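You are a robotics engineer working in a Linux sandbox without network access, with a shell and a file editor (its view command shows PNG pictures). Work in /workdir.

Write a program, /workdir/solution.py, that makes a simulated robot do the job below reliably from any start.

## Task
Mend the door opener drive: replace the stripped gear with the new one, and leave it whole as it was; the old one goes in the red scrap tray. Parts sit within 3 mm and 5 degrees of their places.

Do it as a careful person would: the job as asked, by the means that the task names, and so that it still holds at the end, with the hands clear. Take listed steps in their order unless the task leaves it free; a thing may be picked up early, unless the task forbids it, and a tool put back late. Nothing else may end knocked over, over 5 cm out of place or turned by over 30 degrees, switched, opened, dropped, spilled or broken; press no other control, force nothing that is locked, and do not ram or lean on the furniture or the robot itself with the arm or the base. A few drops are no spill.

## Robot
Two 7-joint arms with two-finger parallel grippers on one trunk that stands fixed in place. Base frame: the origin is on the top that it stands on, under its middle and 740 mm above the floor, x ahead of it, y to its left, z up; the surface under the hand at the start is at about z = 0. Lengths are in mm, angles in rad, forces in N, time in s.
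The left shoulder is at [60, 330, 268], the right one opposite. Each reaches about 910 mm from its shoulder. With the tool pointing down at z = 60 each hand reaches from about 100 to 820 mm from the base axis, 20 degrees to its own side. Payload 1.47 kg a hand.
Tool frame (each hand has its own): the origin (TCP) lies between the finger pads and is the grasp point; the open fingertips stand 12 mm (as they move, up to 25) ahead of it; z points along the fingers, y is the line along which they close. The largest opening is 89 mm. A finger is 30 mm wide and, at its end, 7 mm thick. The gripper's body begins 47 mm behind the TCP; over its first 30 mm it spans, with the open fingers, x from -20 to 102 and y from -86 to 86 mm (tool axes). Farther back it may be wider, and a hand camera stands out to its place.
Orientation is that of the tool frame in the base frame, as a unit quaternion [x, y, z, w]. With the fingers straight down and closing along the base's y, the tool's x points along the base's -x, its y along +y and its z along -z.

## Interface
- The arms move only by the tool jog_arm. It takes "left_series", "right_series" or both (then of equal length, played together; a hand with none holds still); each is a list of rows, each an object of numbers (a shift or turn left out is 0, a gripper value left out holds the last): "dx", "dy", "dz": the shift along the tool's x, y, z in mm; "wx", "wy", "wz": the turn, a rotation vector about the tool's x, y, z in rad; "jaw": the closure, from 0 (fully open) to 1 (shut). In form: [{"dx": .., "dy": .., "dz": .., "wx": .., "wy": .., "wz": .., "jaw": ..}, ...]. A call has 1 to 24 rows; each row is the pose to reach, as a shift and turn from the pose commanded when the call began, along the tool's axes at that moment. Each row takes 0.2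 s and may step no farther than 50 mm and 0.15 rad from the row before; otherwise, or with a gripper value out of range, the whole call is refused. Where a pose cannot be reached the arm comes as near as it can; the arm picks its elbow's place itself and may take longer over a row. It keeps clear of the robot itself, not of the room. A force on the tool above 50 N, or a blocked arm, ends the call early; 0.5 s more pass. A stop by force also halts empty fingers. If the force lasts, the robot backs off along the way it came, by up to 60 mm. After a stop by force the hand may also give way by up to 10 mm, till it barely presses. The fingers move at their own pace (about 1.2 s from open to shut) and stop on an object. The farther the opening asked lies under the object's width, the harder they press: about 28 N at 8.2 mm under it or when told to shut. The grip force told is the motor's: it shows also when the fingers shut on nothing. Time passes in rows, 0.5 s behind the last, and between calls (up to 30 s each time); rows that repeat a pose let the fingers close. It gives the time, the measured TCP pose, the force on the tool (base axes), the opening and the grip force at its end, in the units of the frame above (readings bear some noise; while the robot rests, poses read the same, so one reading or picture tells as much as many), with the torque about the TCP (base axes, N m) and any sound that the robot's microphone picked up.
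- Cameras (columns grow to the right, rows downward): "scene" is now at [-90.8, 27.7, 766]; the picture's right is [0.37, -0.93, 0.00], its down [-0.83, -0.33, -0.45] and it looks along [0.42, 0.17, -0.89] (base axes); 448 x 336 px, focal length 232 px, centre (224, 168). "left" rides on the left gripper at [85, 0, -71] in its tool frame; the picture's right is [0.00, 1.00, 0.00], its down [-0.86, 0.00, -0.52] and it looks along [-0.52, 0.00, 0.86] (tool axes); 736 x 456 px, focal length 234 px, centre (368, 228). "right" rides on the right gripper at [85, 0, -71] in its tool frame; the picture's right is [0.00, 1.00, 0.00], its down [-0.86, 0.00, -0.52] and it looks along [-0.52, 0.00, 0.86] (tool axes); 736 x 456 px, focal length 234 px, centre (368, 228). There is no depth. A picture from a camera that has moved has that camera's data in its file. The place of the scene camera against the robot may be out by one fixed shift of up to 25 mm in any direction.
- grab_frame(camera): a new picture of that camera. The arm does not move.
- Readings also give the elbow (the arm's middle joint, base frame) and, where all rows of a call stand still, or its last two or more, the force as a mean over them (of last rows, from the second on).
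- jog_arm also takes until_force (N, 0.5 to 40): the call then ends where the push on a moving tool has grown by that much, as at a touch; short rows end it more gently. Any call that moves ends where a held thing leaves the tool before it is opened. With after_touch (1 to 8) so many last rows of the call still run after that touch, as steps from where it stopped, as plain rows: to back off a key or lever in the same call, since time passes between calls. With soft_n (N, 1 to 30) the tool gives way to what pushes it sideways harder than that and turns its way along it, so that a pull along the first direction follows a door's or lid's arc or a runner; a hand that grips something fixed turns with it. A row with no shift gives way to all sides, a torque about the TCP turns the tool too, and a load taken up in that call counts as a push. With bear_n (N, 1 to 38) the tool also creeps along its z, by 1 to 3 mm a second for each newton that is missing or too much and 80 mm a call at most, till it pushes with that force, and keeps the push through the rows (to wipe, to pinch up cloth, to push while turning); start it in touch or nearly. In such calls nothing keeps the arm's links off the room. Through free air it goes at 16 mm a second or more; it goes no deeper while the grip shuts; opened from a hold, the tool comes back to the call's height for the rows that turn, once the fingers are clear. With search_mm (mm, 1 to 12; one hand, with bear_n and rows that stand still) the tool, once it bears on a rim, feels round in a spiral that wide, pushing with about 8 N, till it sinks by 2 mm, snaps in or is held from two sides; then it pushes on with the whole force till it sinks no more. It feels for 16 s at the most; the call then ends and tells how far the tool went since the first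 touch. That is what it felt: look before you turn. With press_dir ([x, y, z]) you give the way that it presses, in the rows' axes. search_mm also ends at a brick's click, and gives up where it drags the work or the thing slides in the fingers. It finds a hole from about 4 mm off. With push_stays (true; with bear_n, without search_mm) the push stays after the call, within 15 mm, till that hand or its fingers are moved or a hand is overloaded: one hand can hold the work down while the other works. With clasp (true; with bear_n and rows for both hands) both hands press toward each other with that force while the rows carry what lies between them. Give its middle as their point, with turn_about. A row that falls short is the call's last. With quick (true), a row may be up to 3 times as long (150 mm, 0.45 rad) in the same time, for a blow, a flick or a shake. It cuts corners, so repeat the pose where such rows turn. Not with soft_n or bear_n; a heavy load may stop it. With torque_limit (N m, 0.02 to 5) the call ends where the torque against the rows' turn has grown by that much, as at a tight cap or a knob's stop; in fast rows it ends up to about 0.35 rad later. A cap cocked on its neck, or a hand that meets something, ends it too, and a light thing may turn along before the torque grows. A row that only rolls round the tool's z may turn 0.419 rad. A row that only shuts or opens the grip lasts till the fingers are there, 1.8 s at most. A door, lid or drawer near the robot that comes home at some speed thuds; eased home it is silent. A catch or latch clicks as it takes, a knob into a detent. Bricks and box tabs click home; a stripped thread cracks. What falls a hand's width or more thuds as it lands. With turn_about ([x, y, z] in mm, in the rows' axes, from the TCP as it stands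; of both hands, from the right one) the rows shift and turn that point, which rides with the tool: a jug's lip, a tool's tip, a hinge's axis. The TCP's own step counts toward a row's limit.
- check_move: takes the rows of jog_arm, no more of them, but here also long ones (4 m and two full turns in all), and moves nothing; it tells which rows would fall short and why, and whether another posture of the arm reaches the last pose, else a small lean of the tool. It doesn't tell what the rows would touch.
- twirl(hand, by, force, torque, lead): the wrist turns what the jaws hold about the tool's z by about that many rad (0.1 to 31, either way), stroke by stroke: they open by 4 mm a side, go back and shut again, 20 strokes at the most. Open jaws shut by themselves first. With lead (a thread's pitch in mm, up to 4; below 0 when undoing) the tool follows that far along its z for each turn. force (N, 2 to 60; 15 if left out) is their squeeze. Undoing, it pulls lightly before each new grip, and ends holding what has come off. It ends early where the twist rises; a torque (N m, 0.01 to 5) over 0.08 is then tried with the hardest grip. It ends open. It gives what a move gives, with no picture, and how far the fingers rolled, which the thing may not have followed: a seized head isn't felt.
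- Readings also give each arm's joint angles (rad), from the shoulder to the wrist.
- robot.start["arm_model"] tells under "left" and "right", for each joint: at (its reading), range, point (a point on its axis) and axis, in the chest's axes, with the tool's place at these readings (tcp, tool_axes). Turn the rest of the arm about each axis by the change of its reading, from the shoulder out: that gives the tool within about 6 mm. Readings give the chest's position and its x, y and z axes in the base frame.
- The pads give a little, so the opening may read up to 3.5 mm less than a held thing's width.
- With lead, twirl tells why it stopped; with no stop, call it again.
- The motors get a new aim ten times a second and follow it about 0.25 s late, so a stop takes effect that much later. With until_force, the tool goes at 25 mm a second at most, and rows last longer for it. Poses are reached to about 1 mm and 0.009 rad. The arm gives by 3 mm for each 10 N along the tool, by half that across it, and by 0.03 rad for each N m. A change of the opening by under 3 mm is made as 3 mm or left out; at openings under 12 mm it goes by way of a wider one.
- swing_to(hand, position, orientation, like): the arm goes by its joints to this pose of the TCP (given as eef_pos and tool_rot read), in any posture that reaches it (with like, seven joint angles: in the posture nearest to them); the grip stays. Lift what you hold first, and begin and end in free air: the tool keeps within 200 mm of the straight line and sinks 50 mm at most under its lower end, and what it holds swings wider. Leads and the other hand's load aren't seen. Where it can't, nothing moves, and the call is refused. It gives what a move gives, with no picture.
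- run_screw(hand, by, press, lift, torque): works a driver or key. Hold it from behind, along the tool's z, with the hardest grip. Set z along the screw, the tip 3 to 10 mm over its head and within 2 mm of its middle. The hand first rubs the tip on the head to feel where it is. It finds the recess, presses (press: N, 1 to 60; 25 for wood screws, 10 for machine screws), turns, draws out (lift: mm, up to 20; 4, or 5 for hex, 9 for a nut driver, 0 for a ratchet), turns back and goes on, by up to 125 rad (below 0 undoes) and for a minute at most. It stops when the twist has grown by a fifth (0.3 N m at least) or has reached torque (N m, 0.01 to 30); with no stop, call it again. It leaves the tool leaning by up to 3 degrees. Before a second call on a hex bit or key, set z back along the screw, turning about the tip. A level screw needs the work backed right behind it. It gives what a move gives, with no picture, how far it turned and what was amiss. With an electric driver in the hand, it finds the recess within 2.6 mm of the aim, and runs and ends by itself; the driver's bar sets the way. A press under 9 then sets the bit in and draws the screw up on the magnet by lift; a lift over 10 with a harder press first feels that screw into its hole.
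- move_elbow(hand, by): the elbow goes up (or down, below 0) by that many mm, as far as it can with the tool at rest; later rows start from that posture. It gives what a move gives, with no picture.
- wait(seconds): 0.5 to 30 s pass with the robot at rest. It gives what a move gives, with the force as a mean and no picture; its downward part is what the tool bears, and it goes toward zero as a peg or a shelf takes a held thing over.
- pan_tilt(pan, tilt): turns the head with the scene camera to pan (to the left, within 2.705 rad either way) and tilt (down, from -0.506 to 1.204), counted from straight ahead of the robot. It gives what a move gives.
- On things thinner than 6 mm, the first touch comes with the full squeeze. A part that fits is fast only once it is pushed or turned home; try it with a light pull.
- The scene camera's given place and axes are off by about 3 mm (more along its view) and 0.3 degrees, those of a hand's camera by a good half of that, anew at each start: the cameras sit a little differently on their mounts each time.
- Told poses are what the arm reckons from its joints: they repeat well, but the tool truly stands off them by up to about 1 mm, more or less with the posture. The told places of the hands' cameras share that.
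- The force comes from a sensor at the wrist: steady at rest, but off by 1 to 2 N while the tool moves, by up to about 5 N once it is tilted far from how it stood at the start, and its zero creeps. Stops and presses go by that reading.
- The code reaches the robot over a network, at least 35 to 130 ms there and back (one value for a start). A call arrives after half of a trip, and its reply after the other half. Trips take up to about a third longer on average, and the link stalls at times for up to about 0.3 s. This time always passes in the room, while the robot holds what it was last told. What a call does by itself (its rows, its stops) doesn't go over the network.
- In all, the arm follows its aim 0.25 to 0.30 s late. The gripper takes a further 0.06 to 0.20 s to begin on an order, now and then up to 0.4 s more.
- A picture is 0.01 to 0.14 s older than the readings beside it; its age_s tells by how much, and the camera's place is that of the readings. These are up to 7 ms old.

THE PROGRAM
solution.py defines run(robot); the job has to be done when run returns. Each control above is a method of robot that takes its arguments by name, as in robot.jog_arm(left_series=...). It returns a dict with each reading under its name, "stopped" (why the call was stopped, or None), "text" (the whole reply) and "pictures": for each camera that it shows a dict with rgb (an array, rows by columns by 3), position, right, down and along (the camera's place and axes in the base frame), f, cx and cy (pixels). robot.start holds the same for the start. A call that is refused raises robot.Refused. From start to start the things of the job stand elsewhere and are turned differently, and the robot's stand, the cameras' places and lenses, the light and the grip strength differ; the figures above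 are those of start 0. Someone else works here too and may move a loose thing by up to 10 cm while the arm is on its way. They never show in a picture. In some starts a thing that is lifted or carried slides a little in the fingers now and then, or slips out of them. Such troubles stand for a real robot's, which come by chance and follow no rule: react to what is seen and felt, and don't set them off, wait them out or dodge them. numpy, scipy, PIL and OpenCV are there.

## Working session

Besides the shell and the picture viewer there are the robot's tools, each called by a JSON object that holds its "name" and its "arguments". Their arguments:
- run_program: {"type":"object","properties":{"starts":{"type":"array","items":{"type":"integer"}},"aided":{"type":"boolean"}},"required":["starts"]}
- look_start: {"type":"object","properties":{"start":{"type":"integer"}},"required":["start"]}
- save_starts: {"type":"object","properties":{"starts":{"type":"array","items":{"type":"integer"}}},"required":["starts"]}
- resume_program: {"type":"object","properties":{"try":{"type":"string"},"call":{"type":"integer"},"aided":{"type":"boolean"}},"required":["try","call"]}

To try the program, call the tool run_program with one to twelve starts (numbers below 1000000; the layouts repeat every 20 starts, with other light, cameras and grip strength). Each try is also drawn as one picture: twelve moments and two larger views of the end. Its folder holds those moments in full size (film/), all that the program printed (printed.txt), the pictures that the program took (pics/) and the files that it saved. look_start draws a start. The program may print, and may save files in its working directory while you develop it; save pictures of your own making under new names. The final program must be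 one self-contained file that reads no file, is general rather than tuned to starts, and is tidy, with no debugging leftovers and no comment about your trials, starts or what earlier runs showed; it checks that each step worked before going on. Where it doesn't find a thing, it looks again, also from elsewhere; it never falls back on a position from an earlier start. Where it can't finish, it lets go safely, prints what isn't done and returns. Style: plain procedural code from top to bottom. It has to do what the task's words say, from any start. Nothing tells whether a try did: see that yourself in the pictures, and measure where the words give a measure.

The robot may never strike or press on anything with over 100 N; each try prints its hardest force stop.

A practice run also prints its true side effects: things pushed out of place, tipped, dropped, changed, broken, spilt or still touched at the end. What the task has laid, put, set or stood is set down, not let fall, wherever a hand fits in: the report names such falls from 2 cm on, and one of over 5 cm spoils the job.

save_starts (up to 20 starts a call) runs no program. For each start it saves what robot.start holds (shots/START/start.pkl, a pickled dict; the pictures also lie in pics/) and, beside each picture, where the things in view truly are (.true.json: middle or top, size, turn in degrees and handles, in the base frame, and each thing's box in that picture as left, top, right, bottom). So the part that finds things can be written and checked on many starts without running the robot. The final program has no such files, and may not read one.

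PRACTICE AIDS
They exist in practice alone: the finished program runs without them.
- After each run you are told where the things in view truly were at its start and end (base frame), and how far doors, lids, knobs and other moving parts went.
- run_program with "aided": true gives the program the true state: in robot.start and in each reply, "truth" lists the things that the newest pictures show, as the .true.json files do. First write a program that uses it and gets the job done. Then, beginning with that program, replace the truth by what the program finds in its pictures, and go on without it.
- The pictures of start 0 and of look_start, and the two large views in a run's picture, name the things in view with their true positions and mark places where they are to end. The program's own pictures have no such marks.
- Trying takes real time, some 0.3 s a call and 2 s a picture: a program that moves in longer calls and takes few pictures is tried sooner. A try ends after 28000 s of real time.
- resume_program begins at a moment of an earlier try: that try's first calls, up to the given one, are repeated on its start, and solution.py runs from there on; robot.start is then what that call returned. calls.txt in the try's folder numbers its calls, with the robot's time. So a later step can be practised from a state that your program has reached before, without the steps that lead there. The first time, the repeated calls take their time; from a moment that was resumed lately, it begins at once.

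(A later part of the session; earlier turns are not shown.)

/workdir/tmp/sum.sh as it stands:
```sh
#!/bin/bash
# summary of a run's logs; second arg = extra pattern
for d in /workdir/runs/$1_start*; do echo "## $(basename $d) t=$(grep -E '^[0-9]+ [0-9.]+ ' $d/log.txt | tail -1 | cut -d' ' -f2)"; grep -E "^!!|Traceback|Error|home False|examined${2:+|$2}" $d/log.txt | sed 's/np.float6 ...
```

```bash
cd /workdir && cat src/f_job.py src/z_dev.py
```

```text
# ---------------------------------------------------------------- handling the parts

PITCHES = (-25, 0, 20, 40, 55)     # the hand's body stays clear of the mat between the first and the last
SLACK = 18                         # the jaws open so much wider than the part


def hold_on(name, place, yaw, pitch):
    """The pose at which the fingers hold a part, the jaws' opening on it, and the hand's pitch against it."""
    item = THINGS[name]
    tilt = place[4] if abs(wrap(yaw - place[3])) < 90 else -place[4]
    width, point, slope = item.width, np.array([*place[:2], lowest(name, place) + item.grip]), 0
    if item.height > 15:
        width, height, slope = (width, item.grip, tilt) if abs(tilt) < 60 else (2 * item.half[1] + 3, 12, 0)
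        point = place[:3] + [0, 0, item.height / 2] + turn(yaw, tilt)[:, 2] * (height - item.height / 2)
    sine = np.sin(np.radians(pitch - slope))
    tip = point + turn(yaw, slope) @ [-13 * sine, 0, 15 * abs(sine)]
    slant = wrap(pitch - tilt, 180 if name in ('collar', 'pinion') else 360)
    return np.array([*tip - TIP * tool_axes(yaw, pitch)[:, 2], yaw, pitch]), width, slant


def righting(slant):
    """The pitch that brings a part held at this slant the nearest to upright."""
    return float(np.clip(slant, PITCHES[0], PITCHES[-1]))


def tray_poses(job, hand, pitch):
    """The poses over the tray's middle part that a hand at this pitch reaches, the easiest first."""
    tray, options = job.places['tray'], []
    for along, across in np.ndindex(3, 3):
        xy = tray[:3] + turn(tray[3]) @ [25 * along - 25, 8 * across - 8, 0]
        low, high = yaw_range(job, hand, xy)
        for yaw in np.linspace(low, high, 18):
            pose = np.array([*xy[:2], TRAVEL, yaw, pitch])
            if stretch(job, hand, pose) < 10:
                options.append((max(stretch(job, hand, pose), -25) + 0.3 * distance(xy, tray) + 0.05 * abs(yaw + 90), pose))
    return [pose for _, pose in sorted(options, key=lambda entry: entry[0])]


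def serves(job, goal, hand, slant):
    """Whether a part held in this way can go straight to its goal."""
    if goal == 'tray':
        return -26 < slant < 26 and bool(tray_poses(job, hand, slant))
    return hand == 'left' and slant == 0


def choose_hold(job, name, goal):
    """Take the hand and choose the hold that get at a loose part best."""
    place, room = job.places[name], room_without(job, name)
    fixed = name == 'bridge' or abs(wrap(place[4], 180)) > 5
    options, direct = [], {}
    for hand in REST:
        low, high = yaw_range(job, hand, place)
        usual = usual_pose(job, hand, place)[3]
        for yaw in place[3] + np.arange(-720, 721, 180 if fixed else 15):
            for pitch in PITCHES if low - 20 <= yaw <= high + 25 else []:
                pose, width, slant = hold = hold_on(name, place, yaw, pitch)
                if stretch(job, hand, pose) < 15:
                    if (hand, slant) not in direct:
                        direct[hand, slant] = serves(job, goal, hand, slant)
                    gap = clearance(room, pose, hand_shape(width + SLACK))
                    merit = (min(gap, 12) - 40 * (gap == 0) - 0.03 * abs(yaw - usual) - 0.12 * abs(pitch) - 6 * (slant > 30)
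                             - 0.6 * abs(slant - righting(slant)) - 0.2 * max(0, stretch(job, hand, pose) + 20)
                             + 12 * direct[hand, slant] + 4 * (hand == job.hand) - 0.01 * abs(wrap(yaw - place[3])))
                    options.append((merit, hand, hold))
    for _, hand, hold in sorted(options, key=lambda entry: -entry[0])[:60]:
        use_hand(job, hand)
        if can_travel(job, hold[0]):
            return hold
    raise Unfinished(f'the {name} lies where no hand can get at it')


def grasp(job, name, place, hold):
    """Go down on a part that lies below the hand, and shut the jaws on it."""
    pose, width, slant = hold
    settle(job)
    if lower(job, pose[2], slow=6, force=4.0) and reading(job, 'eef_pos')[2] > pose[2] + 3.5:
        raise Setback(f'the fingers met something on the way down to the {name}')
    if abs(jaws(job, 0) - width) > 3:
        raise Setback(f'the jaws did not close on the {name}')
    job.held, job.width, job.slant = name, width, slant
    job.offset = tool_axes(*pose[3:]).T @ (place[:3] + [0, 0, THINGS[name].height / 2] - reading(job, 'eef_pos'))
    job.offset[1] = 0


def let_go(job):
    job.held = None
    jaws(job, min(job.width + SLACK, OPEN))


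def take_off_shaft(job, name):
    """Grip the top part of the stack without straining the shaft, and draw it off."""
    use_hand(job, 'left')
    travel(job, shaft_pose(job), THINGS[name].width + SLACK)
    unloaded, seat = reading(job, 'wrist_force'), seat_of(job, name)
    job.places[name] = seat
    grasp(job, name, seat, hold_on(name, seat, aimed(job)[3], 0))
    across = tool_axes(aimed(job)[3])[:, 1]
    for _ in range(3):
        strain = (reading(job, 'wrist_force') - unloaded) @ across
        if abs(strain) < 3.5:
            break
        move(job, aimed(job)[:3] + across * strain / 7)
    job.places['drive'][:2] += across[:2] * ((reading(job, 'eef_pos') - seat[:3]) @ across)
    job.on_shaft.remove(name)
    if name in CLICKING:
        move(job, z=aimed(job)[2] + 16, step=2.0)
    rise(job)


def pick_up(job, name, goal):
    """Close in on a loose part while it is seen to lie still, check how it sits in the fingers, and lift it."""
    hold = choose_hold(job, name, goal)
    travel(job, hold[0], min(hold[1] + SLACK, OPEN))
    for height, allowed in ((TRAVEL, 20), (hold[0][2] + 28, 8)):
        if lower(job, height):
            raise Setback(f'the fingers met something on the way down to the {name}')
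        look_again(job, name, allowed)
        yaw, pitch = aimed(job)[3:]
        hold = hold_on(name, job.places[name], yaw + wrap(job.places[name][3] - yaw, 180) * (name == 'bridge'), pitch)
        move_to(job, changed(hold[0], z=aimed(job)[2]))
    grasp(job, name, job.places[name], hold)
    if job.slant == 0 == pitch:
        seen, fit = match([look_for(job, name)], name, held_place(job), [0, 1])
        if fit > 0.7:
            job.offset[0] = (seen[:3] - reading(job, 'eef_pos')) @ tool_axes(yaw)[:, 0]
        if abs(job.offset[0]) > 5:
            let_go(job)
            raise Setback(f'the {name} sits badly in the fingers')
    rise(job)


def resting_pose(job, xy, level, yaw):
    """The pose at which the held part, as upright as it gets, or else a finger meets this level at xy."""
    pose = np.array([0, 0, 0, yaw, righting(job.slant)], float)
    place = held_place(job, pose)
    axes = tool_axes(*pose[3:])
    finger = TIP * axes[2, 2] - 15 * abs(axes[2, 0])
    return changed(pose, xy[:2] - place[:2], level - min(lowest(job.held, place), finger))


def set_down(job, pose):
    """Lower the held part till it stands, and let it go. Tells whether it got there."""
    name = job.held
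    travel(job, pose)
    if not lower(job, pose[2] - 6, slow=16) or reading(job, 'eef_pos')[2] > pose[2] + 10:
        rise(job)
        return False
    place = held_place(job, pose)
    job.places[name] = changed(place, held_place(job), z=max(0, round(place[2])))
    let_go(job)
    rise(job)
    if abs(place[4]) > 5:
        search(job, name)
    return True


def put_on_mat(job, goal):
    """Set the held part down on a roomy spot from where it can go on to its goal."""
    name, start, end = job.held, aimed(job), job.places['tray' if goal == 'tray' else 'drive']
    room = room_without(job, name)
    part = (np.vstack(placed(name, held_place(job, start))) - start[:3]) @ tool_axes(*start[3:])
    shape = np.vstack([hand_shape(job.width + SLACK), part])
    spots = GRID[::6, ::6][((room[1] > 15) & job.mat & (GRID[..., 0] >= 165))[::6, ::6]]
    for hand in {job.hand, hand_for(job, end)}:
        radius = distance(spots, job.bases[hand])
        spots = spots[(radius > REACH[0] + 25) & (radius < REACH[1] - 25)]
    options = []
    detours = (distance(spots, start) + distance(spots, end)) / 2
    for xy, detour in zip(spots[np.argsort(detours)], np.sort(detours)[:400]):
        low, high = yaw_range(job, job.hand, xy)
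        usual = usual_pose(job, job.hand, xy)[3]
        cluttered = (room[1][cells(np.linspace(start[:2], xy, 20))] < 15).mean()
        for yaw in usual + np.arange(-180, 181, 45) if job.slant else [usual]:
            pose = resting_pose(job, xy, 0, yaw)
            if low <= yaw <= high and stretch(job, job.hand, pose) < 0:
                gap = clearance(room, changed(pose, z=pose[2] + 1), shape)
                if abs(job.slant - pose[4]) > 40:
                    gap = min(gap, clearance(room, np.array([*xy, 36, yaw, PITCHES[0] + PITCHES[-1] - pose[4]]), shape))
                options.append((min(gap, 40) - (0.07 + 0.1 * cluttered) * detour - 0.03 * abs(yaw - usual), gap, pose))
    tried = []
    for _, gap, pose in sorted(options, key=lambda entry: -entry[0]):
        if gap > 5 and len(tried) < 12 and all(distance(pose, other) > 45 for other in tried):
            tried.append(pose)
            if can_travel(job, pose) and set_down(job, pose):
                return
    raise Unfinished(f'there is no room on the mat for the {name}')


def put_in_tray(job):
    """Look that the tray is still there, and set the held part down in it. Tells whether it lies there."""
    name = job.held
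    for _ in range(3):
        poses = (pose for pose in tray_poses(job, job.hand, job.slant)[:12] if can_travel(job, pose))
        pose = next(poses, None)
        if pose is None:
            break
        short = changed(pose, pose[:2] - 70 * tool_axes(pose[3])[:2, 0])
        travel(job, short if can_travel(job, short) else pose)
        seen, fit = match([look(job)], 'tray', job.places['tray'], [0, 1, 3])
        if fit < 0.6 or distance(seen, job.places['tray']) > 15:
            search(job, 'tray')
            continue
        pose = resting_pose(job, pose[:2] + (seen - job.places['tray'])[:2], FLOOR, pose[3])
        job.places['tray'] = seen
        if can_travel(job, pose) and set_down(job, pose):
            look_again(job, name, 20)
            return True
    put_on_mat(job, 'tray')
    return False


def put_on_shaft(job):
    """Feel the held part onto the shaft, slide it down to its seat and let it go."""
    name, seat = job.held, THINGS[job.held].seat
    pose = resting_pose(job, job.places['drive'], seat, shaft_pose(job)[3])
    travel(job, pose)
    unloaded, job.sounds, reached = reading(job, 'wrist_force'), '', np.inf
    for attempt in range(6):
        lower(job, pose[2] - 3, slow=SHAFT_TOP + 10 - seat, force=6.0 if attempt else 3.0)
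        foot = held_place(job)[2]
        if foot > min(SHAFT_TOP - 2.5, max(reached - 1, seat + 6)):
            play(job, [aimed(job)] * 3, bear_n=8, search_mm=5)
        elif foot > seat + 2.5:
            move(job, aimed(job)[:2] + (reading(job, 'wrist_force') - unloaded)[:2] / 7)
        reached = held_place(job)[2]
        if reached < seat + (6 if attempt else 2.5):
            job.places[name] = seat_of(job, name)
            job.on_shaft.append(name)
            let_go(job)
            return
    raise Setback(f'the {name} would not go down the shaft')


def press_home(job, name):
    """Press on the top part of the stack with the fingertips. Tells whether it sits on its seat."""
    width, level = 0 if name == 'cap' else 17, THINGS[name].seat + THINGS[name].face + TIP
    clear = SHAFT_TOP + TIP + 14
    rise(job, clear)
    if distance(aimed(job), job.places['drive']) > 10:
        travel(job, shaft_pose(job))
    move_to(job, shaft_pose(job, clear), width)
    jaws(job, width)
    settle(job)
    unloaded = reading(job, 'wrist_force')
    touched = lower(job, level - 5, slow=14)
    first = aimed(job)
    for _ in range(18 if touched and first[2] < level + 8 else 0):
        force = reading(job, 'wrist_force') - unloaded
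        if force[2] > 42 or ('snap' in job.sounds if name in CLICKING else force[2] > 6):
            break
        move(job, aimed(job)[:2] + force[:2] / 7, aimed(job)[2] - 1.8)
    home = touched and abs(reading(job, 'eef_pos')[2] - level) < 2.5 and (name not in CLICKING or 'snap' in job.sounds)
    move(job, first, first[2] + 2, step=4.0)
    rise(job)
    return home


# ---------------------------------------------------------------- the job

def recover(job, name, goal):
    """After a setback: put the part down if it is still held, or else find it again."""
    if job.held:
        rise(job)
        return put_on_mat(job, goal)
    jaws(job, min(max(reading(job, 'grip_width'), THINGS[name].width) + 8, OPEN))
    rise(job)
    last = job.places[name]
    if name in job.on_shaft:
        job.on_shaft.remove(name)
    elif distance(last, job.places['drive']) < 8 and last[2] < SHAFT_TOP - 2:
        return job.on_shaft.append(name)
    search(job, name)


def bring(job, name, goal):
    """Take a part from wherever it is to the 'mat', the 'tray' or the 'shaft'."""
    upset = False
    for _ in range(16):
        try:
            if upset:
                recover(job, name, goal)
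                upset = False
            if name in job.on_shaft:
                if goal == 'shaft' and press_home(job, name):
                    return
                take_off_shaft(job, name)
            else:
                place = job.places[name]
                if goal == 'mat' and place[2] < 2 and place[4] == 0 and beyond('drive', job.places['drive'], place) > 30:
                    return
                pick_up(job, name, goal)
            if goal == 'mat' or not serves(job, goal, job.hand, job.slant):
                put_on_mat(job, goal)
            elif goal == 'shaft':
                put_on_shaft(job)
            elif put_in_tray(job):
                return
        except Setback as setback:
            print(setback)
            upset = True
    raise Unfinished(f'the {name} could not be brought to the {goal}')


def withdraw(job):
    """Set down what is still held, and take the hand clear."""
    for _ in range(3):
        try:
            if job.held:
                lower(job, TIP)
                let_go(job)
            return rise(job, 260)
        except (Setback, job.robot.Refused) as reason:
            print(reason)


def run(robot):
    start = robot.start
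    job = SimpleNamespace(robot=robot, last=start, sounds='', hand='left', held=None, axes={},
                          aim={hand: np.zeros(5) for hand in REST}, on_shaft=STACK + ['stripped gear'])
    job.bases = {hand: np.add(start['arm_model'][hand]['point'][0], start['chest position'])[:2] for hand in REST}
    steps = [(name, 'mat') for name in STACK] + [('stripped gear', 'tray')]
    steps += [(name, 'shaft') for name in ['new gear'] + STACK[::-1]]
    try:
        take_posture(job)
        survey(job)
        measure_drive(job)
        while steps:
            bring(job, *steps[0])
            steps.pop(0)
        print('The drive is mended, and the stripped gear lies in the tray.')
    except (Unfinished, Setback, robot.Refused) as reason:
        print(f'Stopped: {reason}. Not done:', ', '.join(f'{name} to the {goal}' for name, goal in steps))
    withdraw(job)


# ================= development wrapper (never part of the final program)
import pickle, sys, traceback
np.set_printoptions(suppress=True, precision=1, linewidth=200)
_TN = {'cap': 'red shaft cap', 'pinion': 'blue limit pinion', 'bridge': 'bearing bridge', 'collar': 'bronze thrust collar', 'stripped gear': 'stripped gear', 'new gear': 'new gear', 'tray': 'red scrap tray'}
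_D = SimpleNamespace(n=0, pics=0, job=None, log=None, T={})
def _log(*a):
    print(*a, file=_D.log); _D.log.flush()
class _Robot:
    def __init__(self, r): self._r = r; self.start = r.start; self.Refused = r.Refused
    def __getattr__(self, k):
        f = getattr(self._r, k)
        def call(**kw):
            r = f(**kw); _D.n += 1
            fr = sys._getframe(1); st = []
            while fr and len(st) < 9:
                if fr.f_code.co_name not in ('play', 'w', 'run', 'move', 'move_to', '<genexpr>', 'note', '_run', 'bring'): st.append(fr.f_code.co_name)
                if fr.f_code.co_name == 'run': break
                fr = fr.f_back
            job = _D.job; h = job.hand if job else 'left'
            if k == 'grab_frame':
                _D.pics += 1; pic = r['pictures'][kw['camera']]; t = r.get('truth')
                t = t.get('things', t) if isinstance(t, dict) else t
                _D.T = {x['name']: x for x in t or []}
                nm = 'v%03d' % _D.n
                pickle.dump(dict(pic=pic, truth=t, hand=h, last={a: b for a, b in job.last.items() if a not in ('pictures', 'truth', 'arm_model')}), open(nm + '.pkl', 'wb'))
                cv2.imwrite(nm + '.png', pic['rgb'][:, :, ::-1])
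                x = _D.T.get(_TN.get(getattr(_D, 'name', None)))
                _log(_D.n, 'PIC', '<'.join(st[1:3]), '' if x is None else 'true %s %s tilt %s yaw %s' % (x['centre'], x['foot_top_z'], x['tilt'], x['yaw']), r.get('heard') or '', ('INHAND %s' % (np.array(x['centre']) - held_place(job)[:3] - [0, 0, THINGS[job.held].height / 2])) if x and job.held else '')
            elif k == 'check_move':
                if 'every row' not in r['text']: _log(_D.n, 'check', r['text'][:160].replace('\n', ' | '))
            else:
                s = r.get('stopped') or ''
                ex = {a: b for a, b in r.items() if 'went since' in a}
                _log(_D.n, r.get('t'), '<'.join(st[:3]), h[0], np.array(r[h + '_eef_pos']), 'F', np.array(r[h + '_wrist_force']), 'w', r[h + '_grip_width'], 'TOUCH' if 'as was asked' in s else s[:150], r.get('heard') or '', *ex.values())
            return r
        return call
def _wrap(name, before=None, after=None):
    f = globals()[name]
    def w(job, *a, **k):
        _D.job = job
        if before: before(job, *a)
        try: r = f(job, *a, **k)
        except (Setback, Unfinished) as e:
            if not getattr(e, 'logged', 0): e.logged = 1; _log('!!', type(e).__name__, e); print('@%d' % _D.n, end=' ')
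            raise
        if after: after(job, r, *a)
        return r
    globals()[name] = w
def _bring(job, name, goal): _D.name = name; _log('==', name, goal)
_wrap('take_posture'); _wrap('play')
_wrap('bring', _bring)
_wrap('survey', None, lambda job, r: (_log('   survey', job.places), np.save('map.npy', np.array([job.mat, job.others]).astype(np.float16))))
_wrap('measure_drive', None, lambda job, r: _log('   drive', job.places['drive']))
_wrap('look_again', None, lambda job, r, name, a: _log('   seen', name, job.places[name]))
_wrap('place_in', lambda job, views, name, near: _log('   examine', name, near), lambda job, r, *a: _log('   examined', r[0], round(r[1], 2)))
_wrap('set_down', lambda job, pose: _log('   spot', pose, 'slant', job.slant))
_wrap('choose_hold', None, lambda job, r, *a: _log('   hold', job.hand, r))
_wrap('pick_up', None, lambda job, r, *a: _log('   offset', job.offset)); _wrap('grasp'); _wrap('put_on_shaft'); _wrap('search')
_wrap('press_home', None, lambda job, r, *a: _log('   home', r))
def _peek(job, *a):
    if _D.aided: look(job)
_wrap('let_go', _peek)
_wrap('recover', _peek)
_wrap('travel', None, lambda job, r, *a: job.held and _peek(job))
import os, re
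try: _MODE = open('/workdir/mode.txt').read().split()
except Exception: _MODE = []
def _dump(tag, name, job, views):
    x = _D.T.get(_TN[name])
    pickle.dump(dict(name=name, views=[{k: v for k, v in vars(w).items() if k not in ('masks', 'truth')} for w in views], truth=x, drive=job.places['drive'], tray=job.places['tray'], on_shaft=list(job.on_shaft), near=_D.near), open('ex_%s_%03d.pkl' % (tag, _D.n), 'wb'))
    _log('   DUMP', name, x and (x['centre'], x['foot_top_z'], x['tilt'], x['yaw']))
def _va(job, name, near): _D.near = near
_wrap('views_around', _va, lambda job, r, name, near: _dump(name.replace(' ', ''), name, job, r))
def _drop(job, rng, kind):
    d = job.places['drive']; name = job.held
    a = np.radians(rng.uniform(80, 200)); u = np.array([np.cos(a), np.sin(a)])
    if kind == 'drive': pose = changed(aimed(job), d[:2] + u * rng.uniform(3, 85), z=TRAVEL)
    else:
        room = room_without(job, name); sp = GRID[::6, ::6][((room[1] > 60) & job.mat & (GRID[..., 0] >= 200))[::6, ::6]]
        sp = sp[(distance(sp, job.bases[job.hand]) > 290) & (distance(sp, job.bases[job.hand]) < 560)]; sp = sp[np.argsort(distance(sp, d))[:120]]
        pose = changed(usual_pose(job, job.hand, sp[rng.integers(len(sp))]), pitch=0 if kind == 'flat' else rng.uniform(20, 70))
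        if not can_travel(job, pose): pose[4] = -pose[4] / 2
    travel(job, pose)
    job.places[name] = held_place(job); job.held = None
    _log('   INJECT', name, kind, pose)
    jaws(job, job.width + 12)
def _collect(job, name, goal):
    rng = _D.rng; _D.name = name; _log('==', name, goal)
    if goal == 'shaft' and name != 'new gear': return
    try:
        take_off_shaft(job, name) if name in job.on_shaft else pick_up(job, name, goal)
        _drop(job, rng, 'drive' if rng.random() < 0.6 else 'tumble')
        travel(job, usual_pose(job, job.hand, job.places[name], 300)); look(job)
        x = _D.T.get(_TN[name])
        if x is None: _log('   NOT SEEN'); return
        near = np.array([*np.array(x['centre'][:2]) + rng.normal(0, 5, 2), 0, 0, 0]); job.places[name] = near
        travel(job, usual_pose(job, job.hand, near, TRAVEL + 50)); look(job)
        views_around(job, name, near)
    except Setback as e:
        job.held = None; jaws(job, 50); rise(job)
        if name in job.on_shaft: raise Unfinished('blocked')
if 'collect' in _MODE: bring = _collect
_INJ = [m.replace('_', ' ').split(':')[1:] for m in _MODE if m.startswith('drop:')]
_ONLY = [n.replace('_', ' ') for m in _MODE if m.startswith('only:') for n in m.split(':')[1:]]
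def _inject(job, *a):
    for e in _INJ:
        if e[0] == job.held and e[1] == _D.goal:
            _INJ.remove(e); kind = e[2] if e[2] != 'any' else ['drive', 'tumble', 'flat'][_D.rng.integers(3)]
            _drop(job, _D.rng, kind); jaws(job, 0); raise Setback('INJECTED drop')
_wrap('put_on_mat', _inject); _wrap('put_on_shaft', _inject); _wrap('put_in_tray', _inject)
_b2 = bring
def bring(job, name, goal):
    _D.goal = goal
    if _ONLY and name not in _ONLY: return
    if _ONLY and name == 'new gear' and 'stripped gear' not in _ONLY:
        _D.name = name; pick_up(job, name, 'mat'); _D.goal = 'mat'
        try: put_on_mat(job, 'mat')
        except Setback: recover(job, name, 'mat')
        goal = 'mat'
    _b2(job, name, goal)
_run = run
def run(robot):
    _D.log = open('log.txt', 'w'); _D.aided = 'truth' in robot.start
    _D.rng = np.random.default_rng(int(robot.start['pictures']['left']['rgb'].sum()))
    try: _run(_Robot(robot))
    except Exception:
        _log(traceback.format_exc()); raise
    if _D.aided:
        look(_D.job)
        for n in ('cap', 'pinion', 'bridge', 'collar', 'new gear', 'stripped gear'):
            x = _D.T.get(_TN[n]); _log('END', n, x and (x['centre'], x['foot_top_z'], x['tilt'], x['yaw']))
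```

```bash
cd /workdir && : > mode.txt && tmp/sum.sh 017 "hold |spot|DUMP|INJECT" | head -120
```

```text
## 017_start10 t=270.8
 INJECT cap tumble [270. 595. 152. -90. 23.2]
 DUMP cap ([272.0, 721.0, 8.0], [0.0, 15.0], 180, 89.0)
 DUMP cap ([272.0, 721.0, 8.0], [0.0, 15.0], 180, 89.0)
 examined [ 272. 719.8 0. -90. -180. ] 0.9
 hold left (([272. , 710. , 28.1, -90. , 55. ]), 21, (-125.0))
 spot [285. 628.2 29. -90. -25. ] slant -125.0
 DUMP cap ([294.0, 614.0, 11.0], [-4.0, 25.0], 90, -178.0)
 examined [293.3 614.3 3. -87. 90. ] 0.92
 DUMP cap ([294.0, 614.0, 11.0], [-4.0, 25.0], 90, -178.0)
 examined [293.3 613.9 3. -86.4 90. ] 0.92
 hold left (([293.9, 604.1, 28.1, -86.4, 55. ]), 21, (-35.0))
 spot [300. 595.7 29. -90. -25. ] slant -35.0
 DUMP cap ([300.0, 582.0, 8.0], [0.0, 15.0], 0, -128.0)
 examined [298.6 581.9 0. -90. 0. ] 0.93
 hold left (([298.6, 581.9, 26.5, -90. , 0. ]), 21, (0.0))
## 017_start13 t=114.6
 INJECT cap tumble [345. 400. 152. -90. 45.2]
 DUMP cap ([348.0, 343.0, 8.0], [0.0, 15.0], 0, -83.0)
 examined [348.7 343.2 0. -90. 0. ] 0.91
 hold left (([348.7, 343.2, 26.5, -90. , 0. ]), 21, (0.0))
## 017_start14 t=109.7
 INJECT cap tumble [495. 295. 152. -90. 29.5]
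 DUMP cap ([492.0, 314.0, 8.0], [0.0, 15.0], 0, -82.0)
 examined [492.2 314.6 0. -90. 0. ] 0.9
 hold left (([492.2, 314.6, 26.5, -90. , 0. ]), 21, (0.0))
## 017_start17 t=281.1
 INJECT cap tumble [435. -65. 152. -90. 22.3]
 DUMP cap ([430.0, -17.0, 8.0], [0.0, 15.0], 180, 99.0)
 examined [ 429.6 -18.6 0. -90. -180. ] 0.9
 hold left (([429.6, -28.4, 28.1, -90. , 55. ]), 21, (-125.0))
 spot [ 379.2 -96.6 29. -184.8 -25. ] slant -125.0
 DUMP cap ([365.0, -95.0, 11.0], [-2.0, 23.0], 90, 85.0)
 examined [ 364.7 -96.7 3. -189.4 90. ] 0.89
 DUMP cap ([365.0, -95.0, 11.0], [-2.0, 23.0], 90, 85.0)
 examined [364.5 -96.6 3. -12.6 -90. ] 0.87
 hold left (([ 355. , -94.5, 28.1, -192.6, 55. ]), 21, (-35.0))
 spot [ 375.8 -96.3 29. -184.8 -25. ] slant -35.0
 DUMP cap ([363.0, -96.0, 8.0], [0.0, 15.0], 0, 166.0)
 examined [ 362.6 -97.6 0. -184.8 0. ] 0.88
 hold left (([362.6, -97.6, 26.5, -94.8, 0. ]), 21, (0.0))
## 017_start18 t=274.3
!! Setback the cap slipped out of the fingers
 DUMP cap None
 examined [ 370.1 511. 0. -90.2 -180. ] 0.94
 hold left (([366.5, 514.6, 30.5, -45.2, -25. ]), 21, (155.0))
 spot [300. 423.3 26.6 -90. 55. ] slant 155.0
 DUMP cap ([307.0, 443.0, 10.0], [-4.0, 25.0], 90, 2.0)
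 examined [306.6 442.1 3. -87.7 -90. ] 0.92
 DUMP cap ([307.0, 443.0, 10.0], [-4.0, 25.0], 90, 2.0)
 examined [306.7 441.9 3. 93.8 90. ] 0.92
 hold left (([306.3, 446.9, 30.5, -86.2, -25. ]), 21, (65.0))
 spot [300. 426.1 26.6 -90. 55. ] slant 65.0
 DUMP cap ([300.0, 444.0, 8.0], [0.0, 15.0], 0, 31.0)
 examined [299.1 443.7 0. -90. 0. ] 0.91
 hold left (([299.1, 443.7, 26.5, -90. , 0. ]), 21, (0.0))
## 017_start2 t=394.7
 INJECT cap tumble [390. 610. 152. -90. 33.8]
 DUMP cap ([389.0, 528.0, 11.0], [-4.0, 25.0], 90, 145.0)
 examined [389.5 525.8 3. 59.2 90. ] 0.89
 DUMP cap ([389.0, 528.0, 11.0], [-4.0, 25.0], 90, 145.0)
 examined [390.5 526.9 3. 50.4 90. ] 0.88
 hold left (([ 393.8, 530.8, 30.5, -129.6, -25. ]), 21, (65.0))
!! Setback the fingers met something on the way down to the cap
 DUMP cap ([389.0, 528.0, 11.0], [-4.0, 25.0], 90, 145.0)
 examined [389.7 526.8 3. 224.3 -90. ] 0.86
 DUMP cap ([389.0, 528.0, 11.0], [-4.0, 25.0], 90, 145.0)
 examined [390.1 526.4 3. 237.1 -90. ] 0.87
 hold left (([ 392.8, 530.7, 30.5, -122.9, -25. ]), 21, (65.0))
 spot [ 401.4 625. 26.6 -180. 55. ] slant 65.0
 DUMP cap ([375.0, 616.0, 8.0], [0.0, 15.0], 180, 150.0)
 examined [ 376.3 615.8 0. -180. -180. ] 0.9
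 hold left (([ 369.3, 608.9, 28.1, -135. , 55. ]), 21, (-125.0))
 spot [ 408.8 640. 29. -180. -25. ] slant -125.0
 DUMP cap ([396.0, 633.0, 11.0], [-4.0, 25.0], 90, 90.0)
 examined [396.6 633. 3. 1.8 -90. ] 0.87
 DUMP cap ([396.0, 633.0, 11.0], [-4.0, 25.0], 90, 90.0)
 examined [397.6 633.3 3. 5.3 -90. ] 0.89
 hold left (([ 387.8, 632.4, 28.1, -174.7, 55. ]), 21, (-35.0))
 spot [ 405.8 640. 29. -180. -25. ] slant -35.0
 DUMP cap ([391.0, 639.0, 8.0], [0.0, 15.0], 0, 29.0)
 examined [ 391.3 638.6 0. -180. 0. ] 0.88
 hold left (([391.3, 638.6, 26.5, -90. , 0. ]), 21, (0.0))
```

```bash
cd /workdir && sed -n '45,85p' runs/017_start2/log.txt | cut -c1-200; grep -n "survey\|drive " runs/017_start2/log.txt | head -5 | cut -c1-300; ls runs/017_start2 | head -50
```

```text
45 PIC look_for<views_around true [389.0, 528.0, 11.0] [-4.0, 25.0] tilt 90 yaw 145.0  
47 57.1 rise<travel<views_around l [390.2 565.9 151.4] F [0.  0.  0.3] w 88.8  
48 60.5 travel<views_around<examine l [345.3 520.8 150.9] F [-0.1  0.1  0. ] w 88.8  
49 61.3 settle<travel<views_around l [345.7 522.  151.9] F [ 0.1 -0.1  0.3] w 88.8  
50 65.1 lower<views_around<examine l [345.1 521.5  90.5] F [0.  0.1 0.4] w 88.8  
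51 PIC look_for<views_around true [389.0, 528.0, 11.0] [-4.0, 25.0] tilt 90 yaw 145.0  
   DUMP cap ([389.0, 528.0, 11.0], [-4.0, 25.0], 90, 145.0)
   examine cap [390.6 521.4   0.  -90.    0. ]
   examined [389.5 525.8   3.   59.2  90. ] 0.89
53 67.0 rise<travel<views_around l [345.9 521.7 152.8] F [0.3 0.1 0.3] w 88.8  
54 68.6 travel<views_around<examine l [351.1 549.  152.3] F [ 0.2 -0.3  0.2] w 88.8  
55 72.4 lower<views_around<examine l [350.9 549.1  90. ] F [0.  0.1 0.6] w 88.8  
56 PIC look_for<views_around true [389.0, 528.0, 11.0] [-4.0, 25.0] tilt 90 yaw 145.0  
58 74.0 rise<travel<views_around l [351.  548.8 152. ] F [-0.1 -0.3  0.3] w 88.8  
59 77.4 travel<views_around<examine l [413.1 564.6 152.5] F [-0.2  0.   0.1] w 88.8  
60 PIC look_for<views_around true [389.0, 528.0, 11.0] [-4.0, 25.0] tilt 90 yaw 145.0  
62 81.2 travel<views_around<examine l [428.7 502.9 239.6] F [ 0.5 -0.2 -0.1] w 88.8  
63 PIC look_for<views_around true [389.0, 528.0, 11.0] [-4.0, 25.0] tilt 90 yaw 145.0  
   DUMP cap ([389.0, 528.0, 11.0], [-4.0, 25.0], 90, 145.0)
   examine cap [389.5 525.8   3.   59.2  90. ]
   examined [390.5 526.9   3.   50.4  90. ] 0.88
   hold left (array([ 393.8,  530.8,   30.5, -129.6,  -25. ]), 21, np.float64(65.0))
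65 84.9 travel<pick_up l [393.9 531.2 152.3] F [-0.2  0.   0.3] w 39.2  
66 86.3 travel<pick_up l [394.5 530.4 152.2] F [ 0.2 -0.5 -0.3] w 39.2  
67 PIC look_for<look_again true [389.0, 528.0, 11.0] [-4.0, 25.0] tilt 90 yaw 145.0  
   seen cap [387.7 524.7   3.   50.4  90. ]
68 87.2 pick_up l [391.1 529.2 151.9] F [ 0.3 -0.1  0.1] w 39.2  
69 91.4 lower<pick_up l [391.  529.   88.2] F [ 0.3 -0.4  0.2] w 39.2 TOUCH 
!! Setback the fingers met something on the way down to the cap
70 PIC _peek true [389.0, 528.0, 11.0] [-4.0, 25.0] tilt 90 yaw 145.0  
71 92.8 jaws<recover l [390.9 529.   88.2] F [ 0.2 -0.3  0.2] w 47.4  
72 94.2 rise<recover l [391.2 528.6 152.4] F [ 0.2 -0.3  0. ] w 47.4  
74 95.6 travel<search<recover l [391.4 528.2 152.2] F [-0.1 -0.2  0.3] w 88.8  
75 97.6 travel<search<recover l [388.  524.2 202.7] F [0.  0.2 0. ] w 88.8  
76 PIC look_for<search true [389.0, 528.0, 11.0] [-4.0, 25.0] tilt 90 yaw 145.0  
78 100.1 travel<views_around<examine l [355.  552.9 151.9] F [ 0.1 -0.2  0.2] w 88.4  
79 103.9 lower<views_around<examine l [354.9 553.2  90.4] F [-0.1  0.1  0.2] w 88.8  
80 PIC look_for<views_around true [389.0, 528.0, 11.0] [-4.0, 25.0] tilt 90 yaw 145.0  
82 105.5 rise<travel<views_around l [354.7 552.9 151.6] F [-0.2  0.1  0. ] w 88.4  
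83 108.9 travel<views_around<examine l [418.7 559.3 151.9] F [0. 0. 0.] w 88.8  
84 PIC look_for<views_around true [389.0, 528.0, 11.0] [-4.0, 25.0] tilt 90 yaw 145.0  
5:5 7.2 travel<survey l [329.9 499.5 319.8] F [-0.2 -0.1 -0.1] w 88.8  
6:6 PIC survey   
7:7 9.4 travel<survey l [330.  279.  318.6] F [-0.1  0.  -0.1] w 88.8  
8:8 PIC survey   
9:9 11.6 travel<survey l [310.8  59.3 317.7] F [-0.1  0.1  0.2] w 88.8  
calls.txt
ex_cap_051.pkl
ex_cap_063.pkl
ex_cap_087.pkl
ex_cap_100.pkl
ex_cap_142.pkl
ex_cap_180.pkl
ex_cap_191.pkl
ex_cap_229.pkl
film
film.png
log.txt
map.npy
pics
printed.txt
solution.py
v006.pkl
v006.png
v008.pkl
v008.png
v010.pkl
v010.png
v012.pkl
v012.png
v014.pkl
v014.png
v016.pkl
v016.png
v019.pkl
v019.png
v029.pkl
v029.png
v032.pkl
v032.png
v037.pkl
v037.png
v040.pkl
v040.png
v045.pkl
v045.png
v051.pkl
v051.png
v056.pkl
v056.png
v060.pkl
v060.png
v063.pkl
v063.png
v067.pkl
v067.png
```

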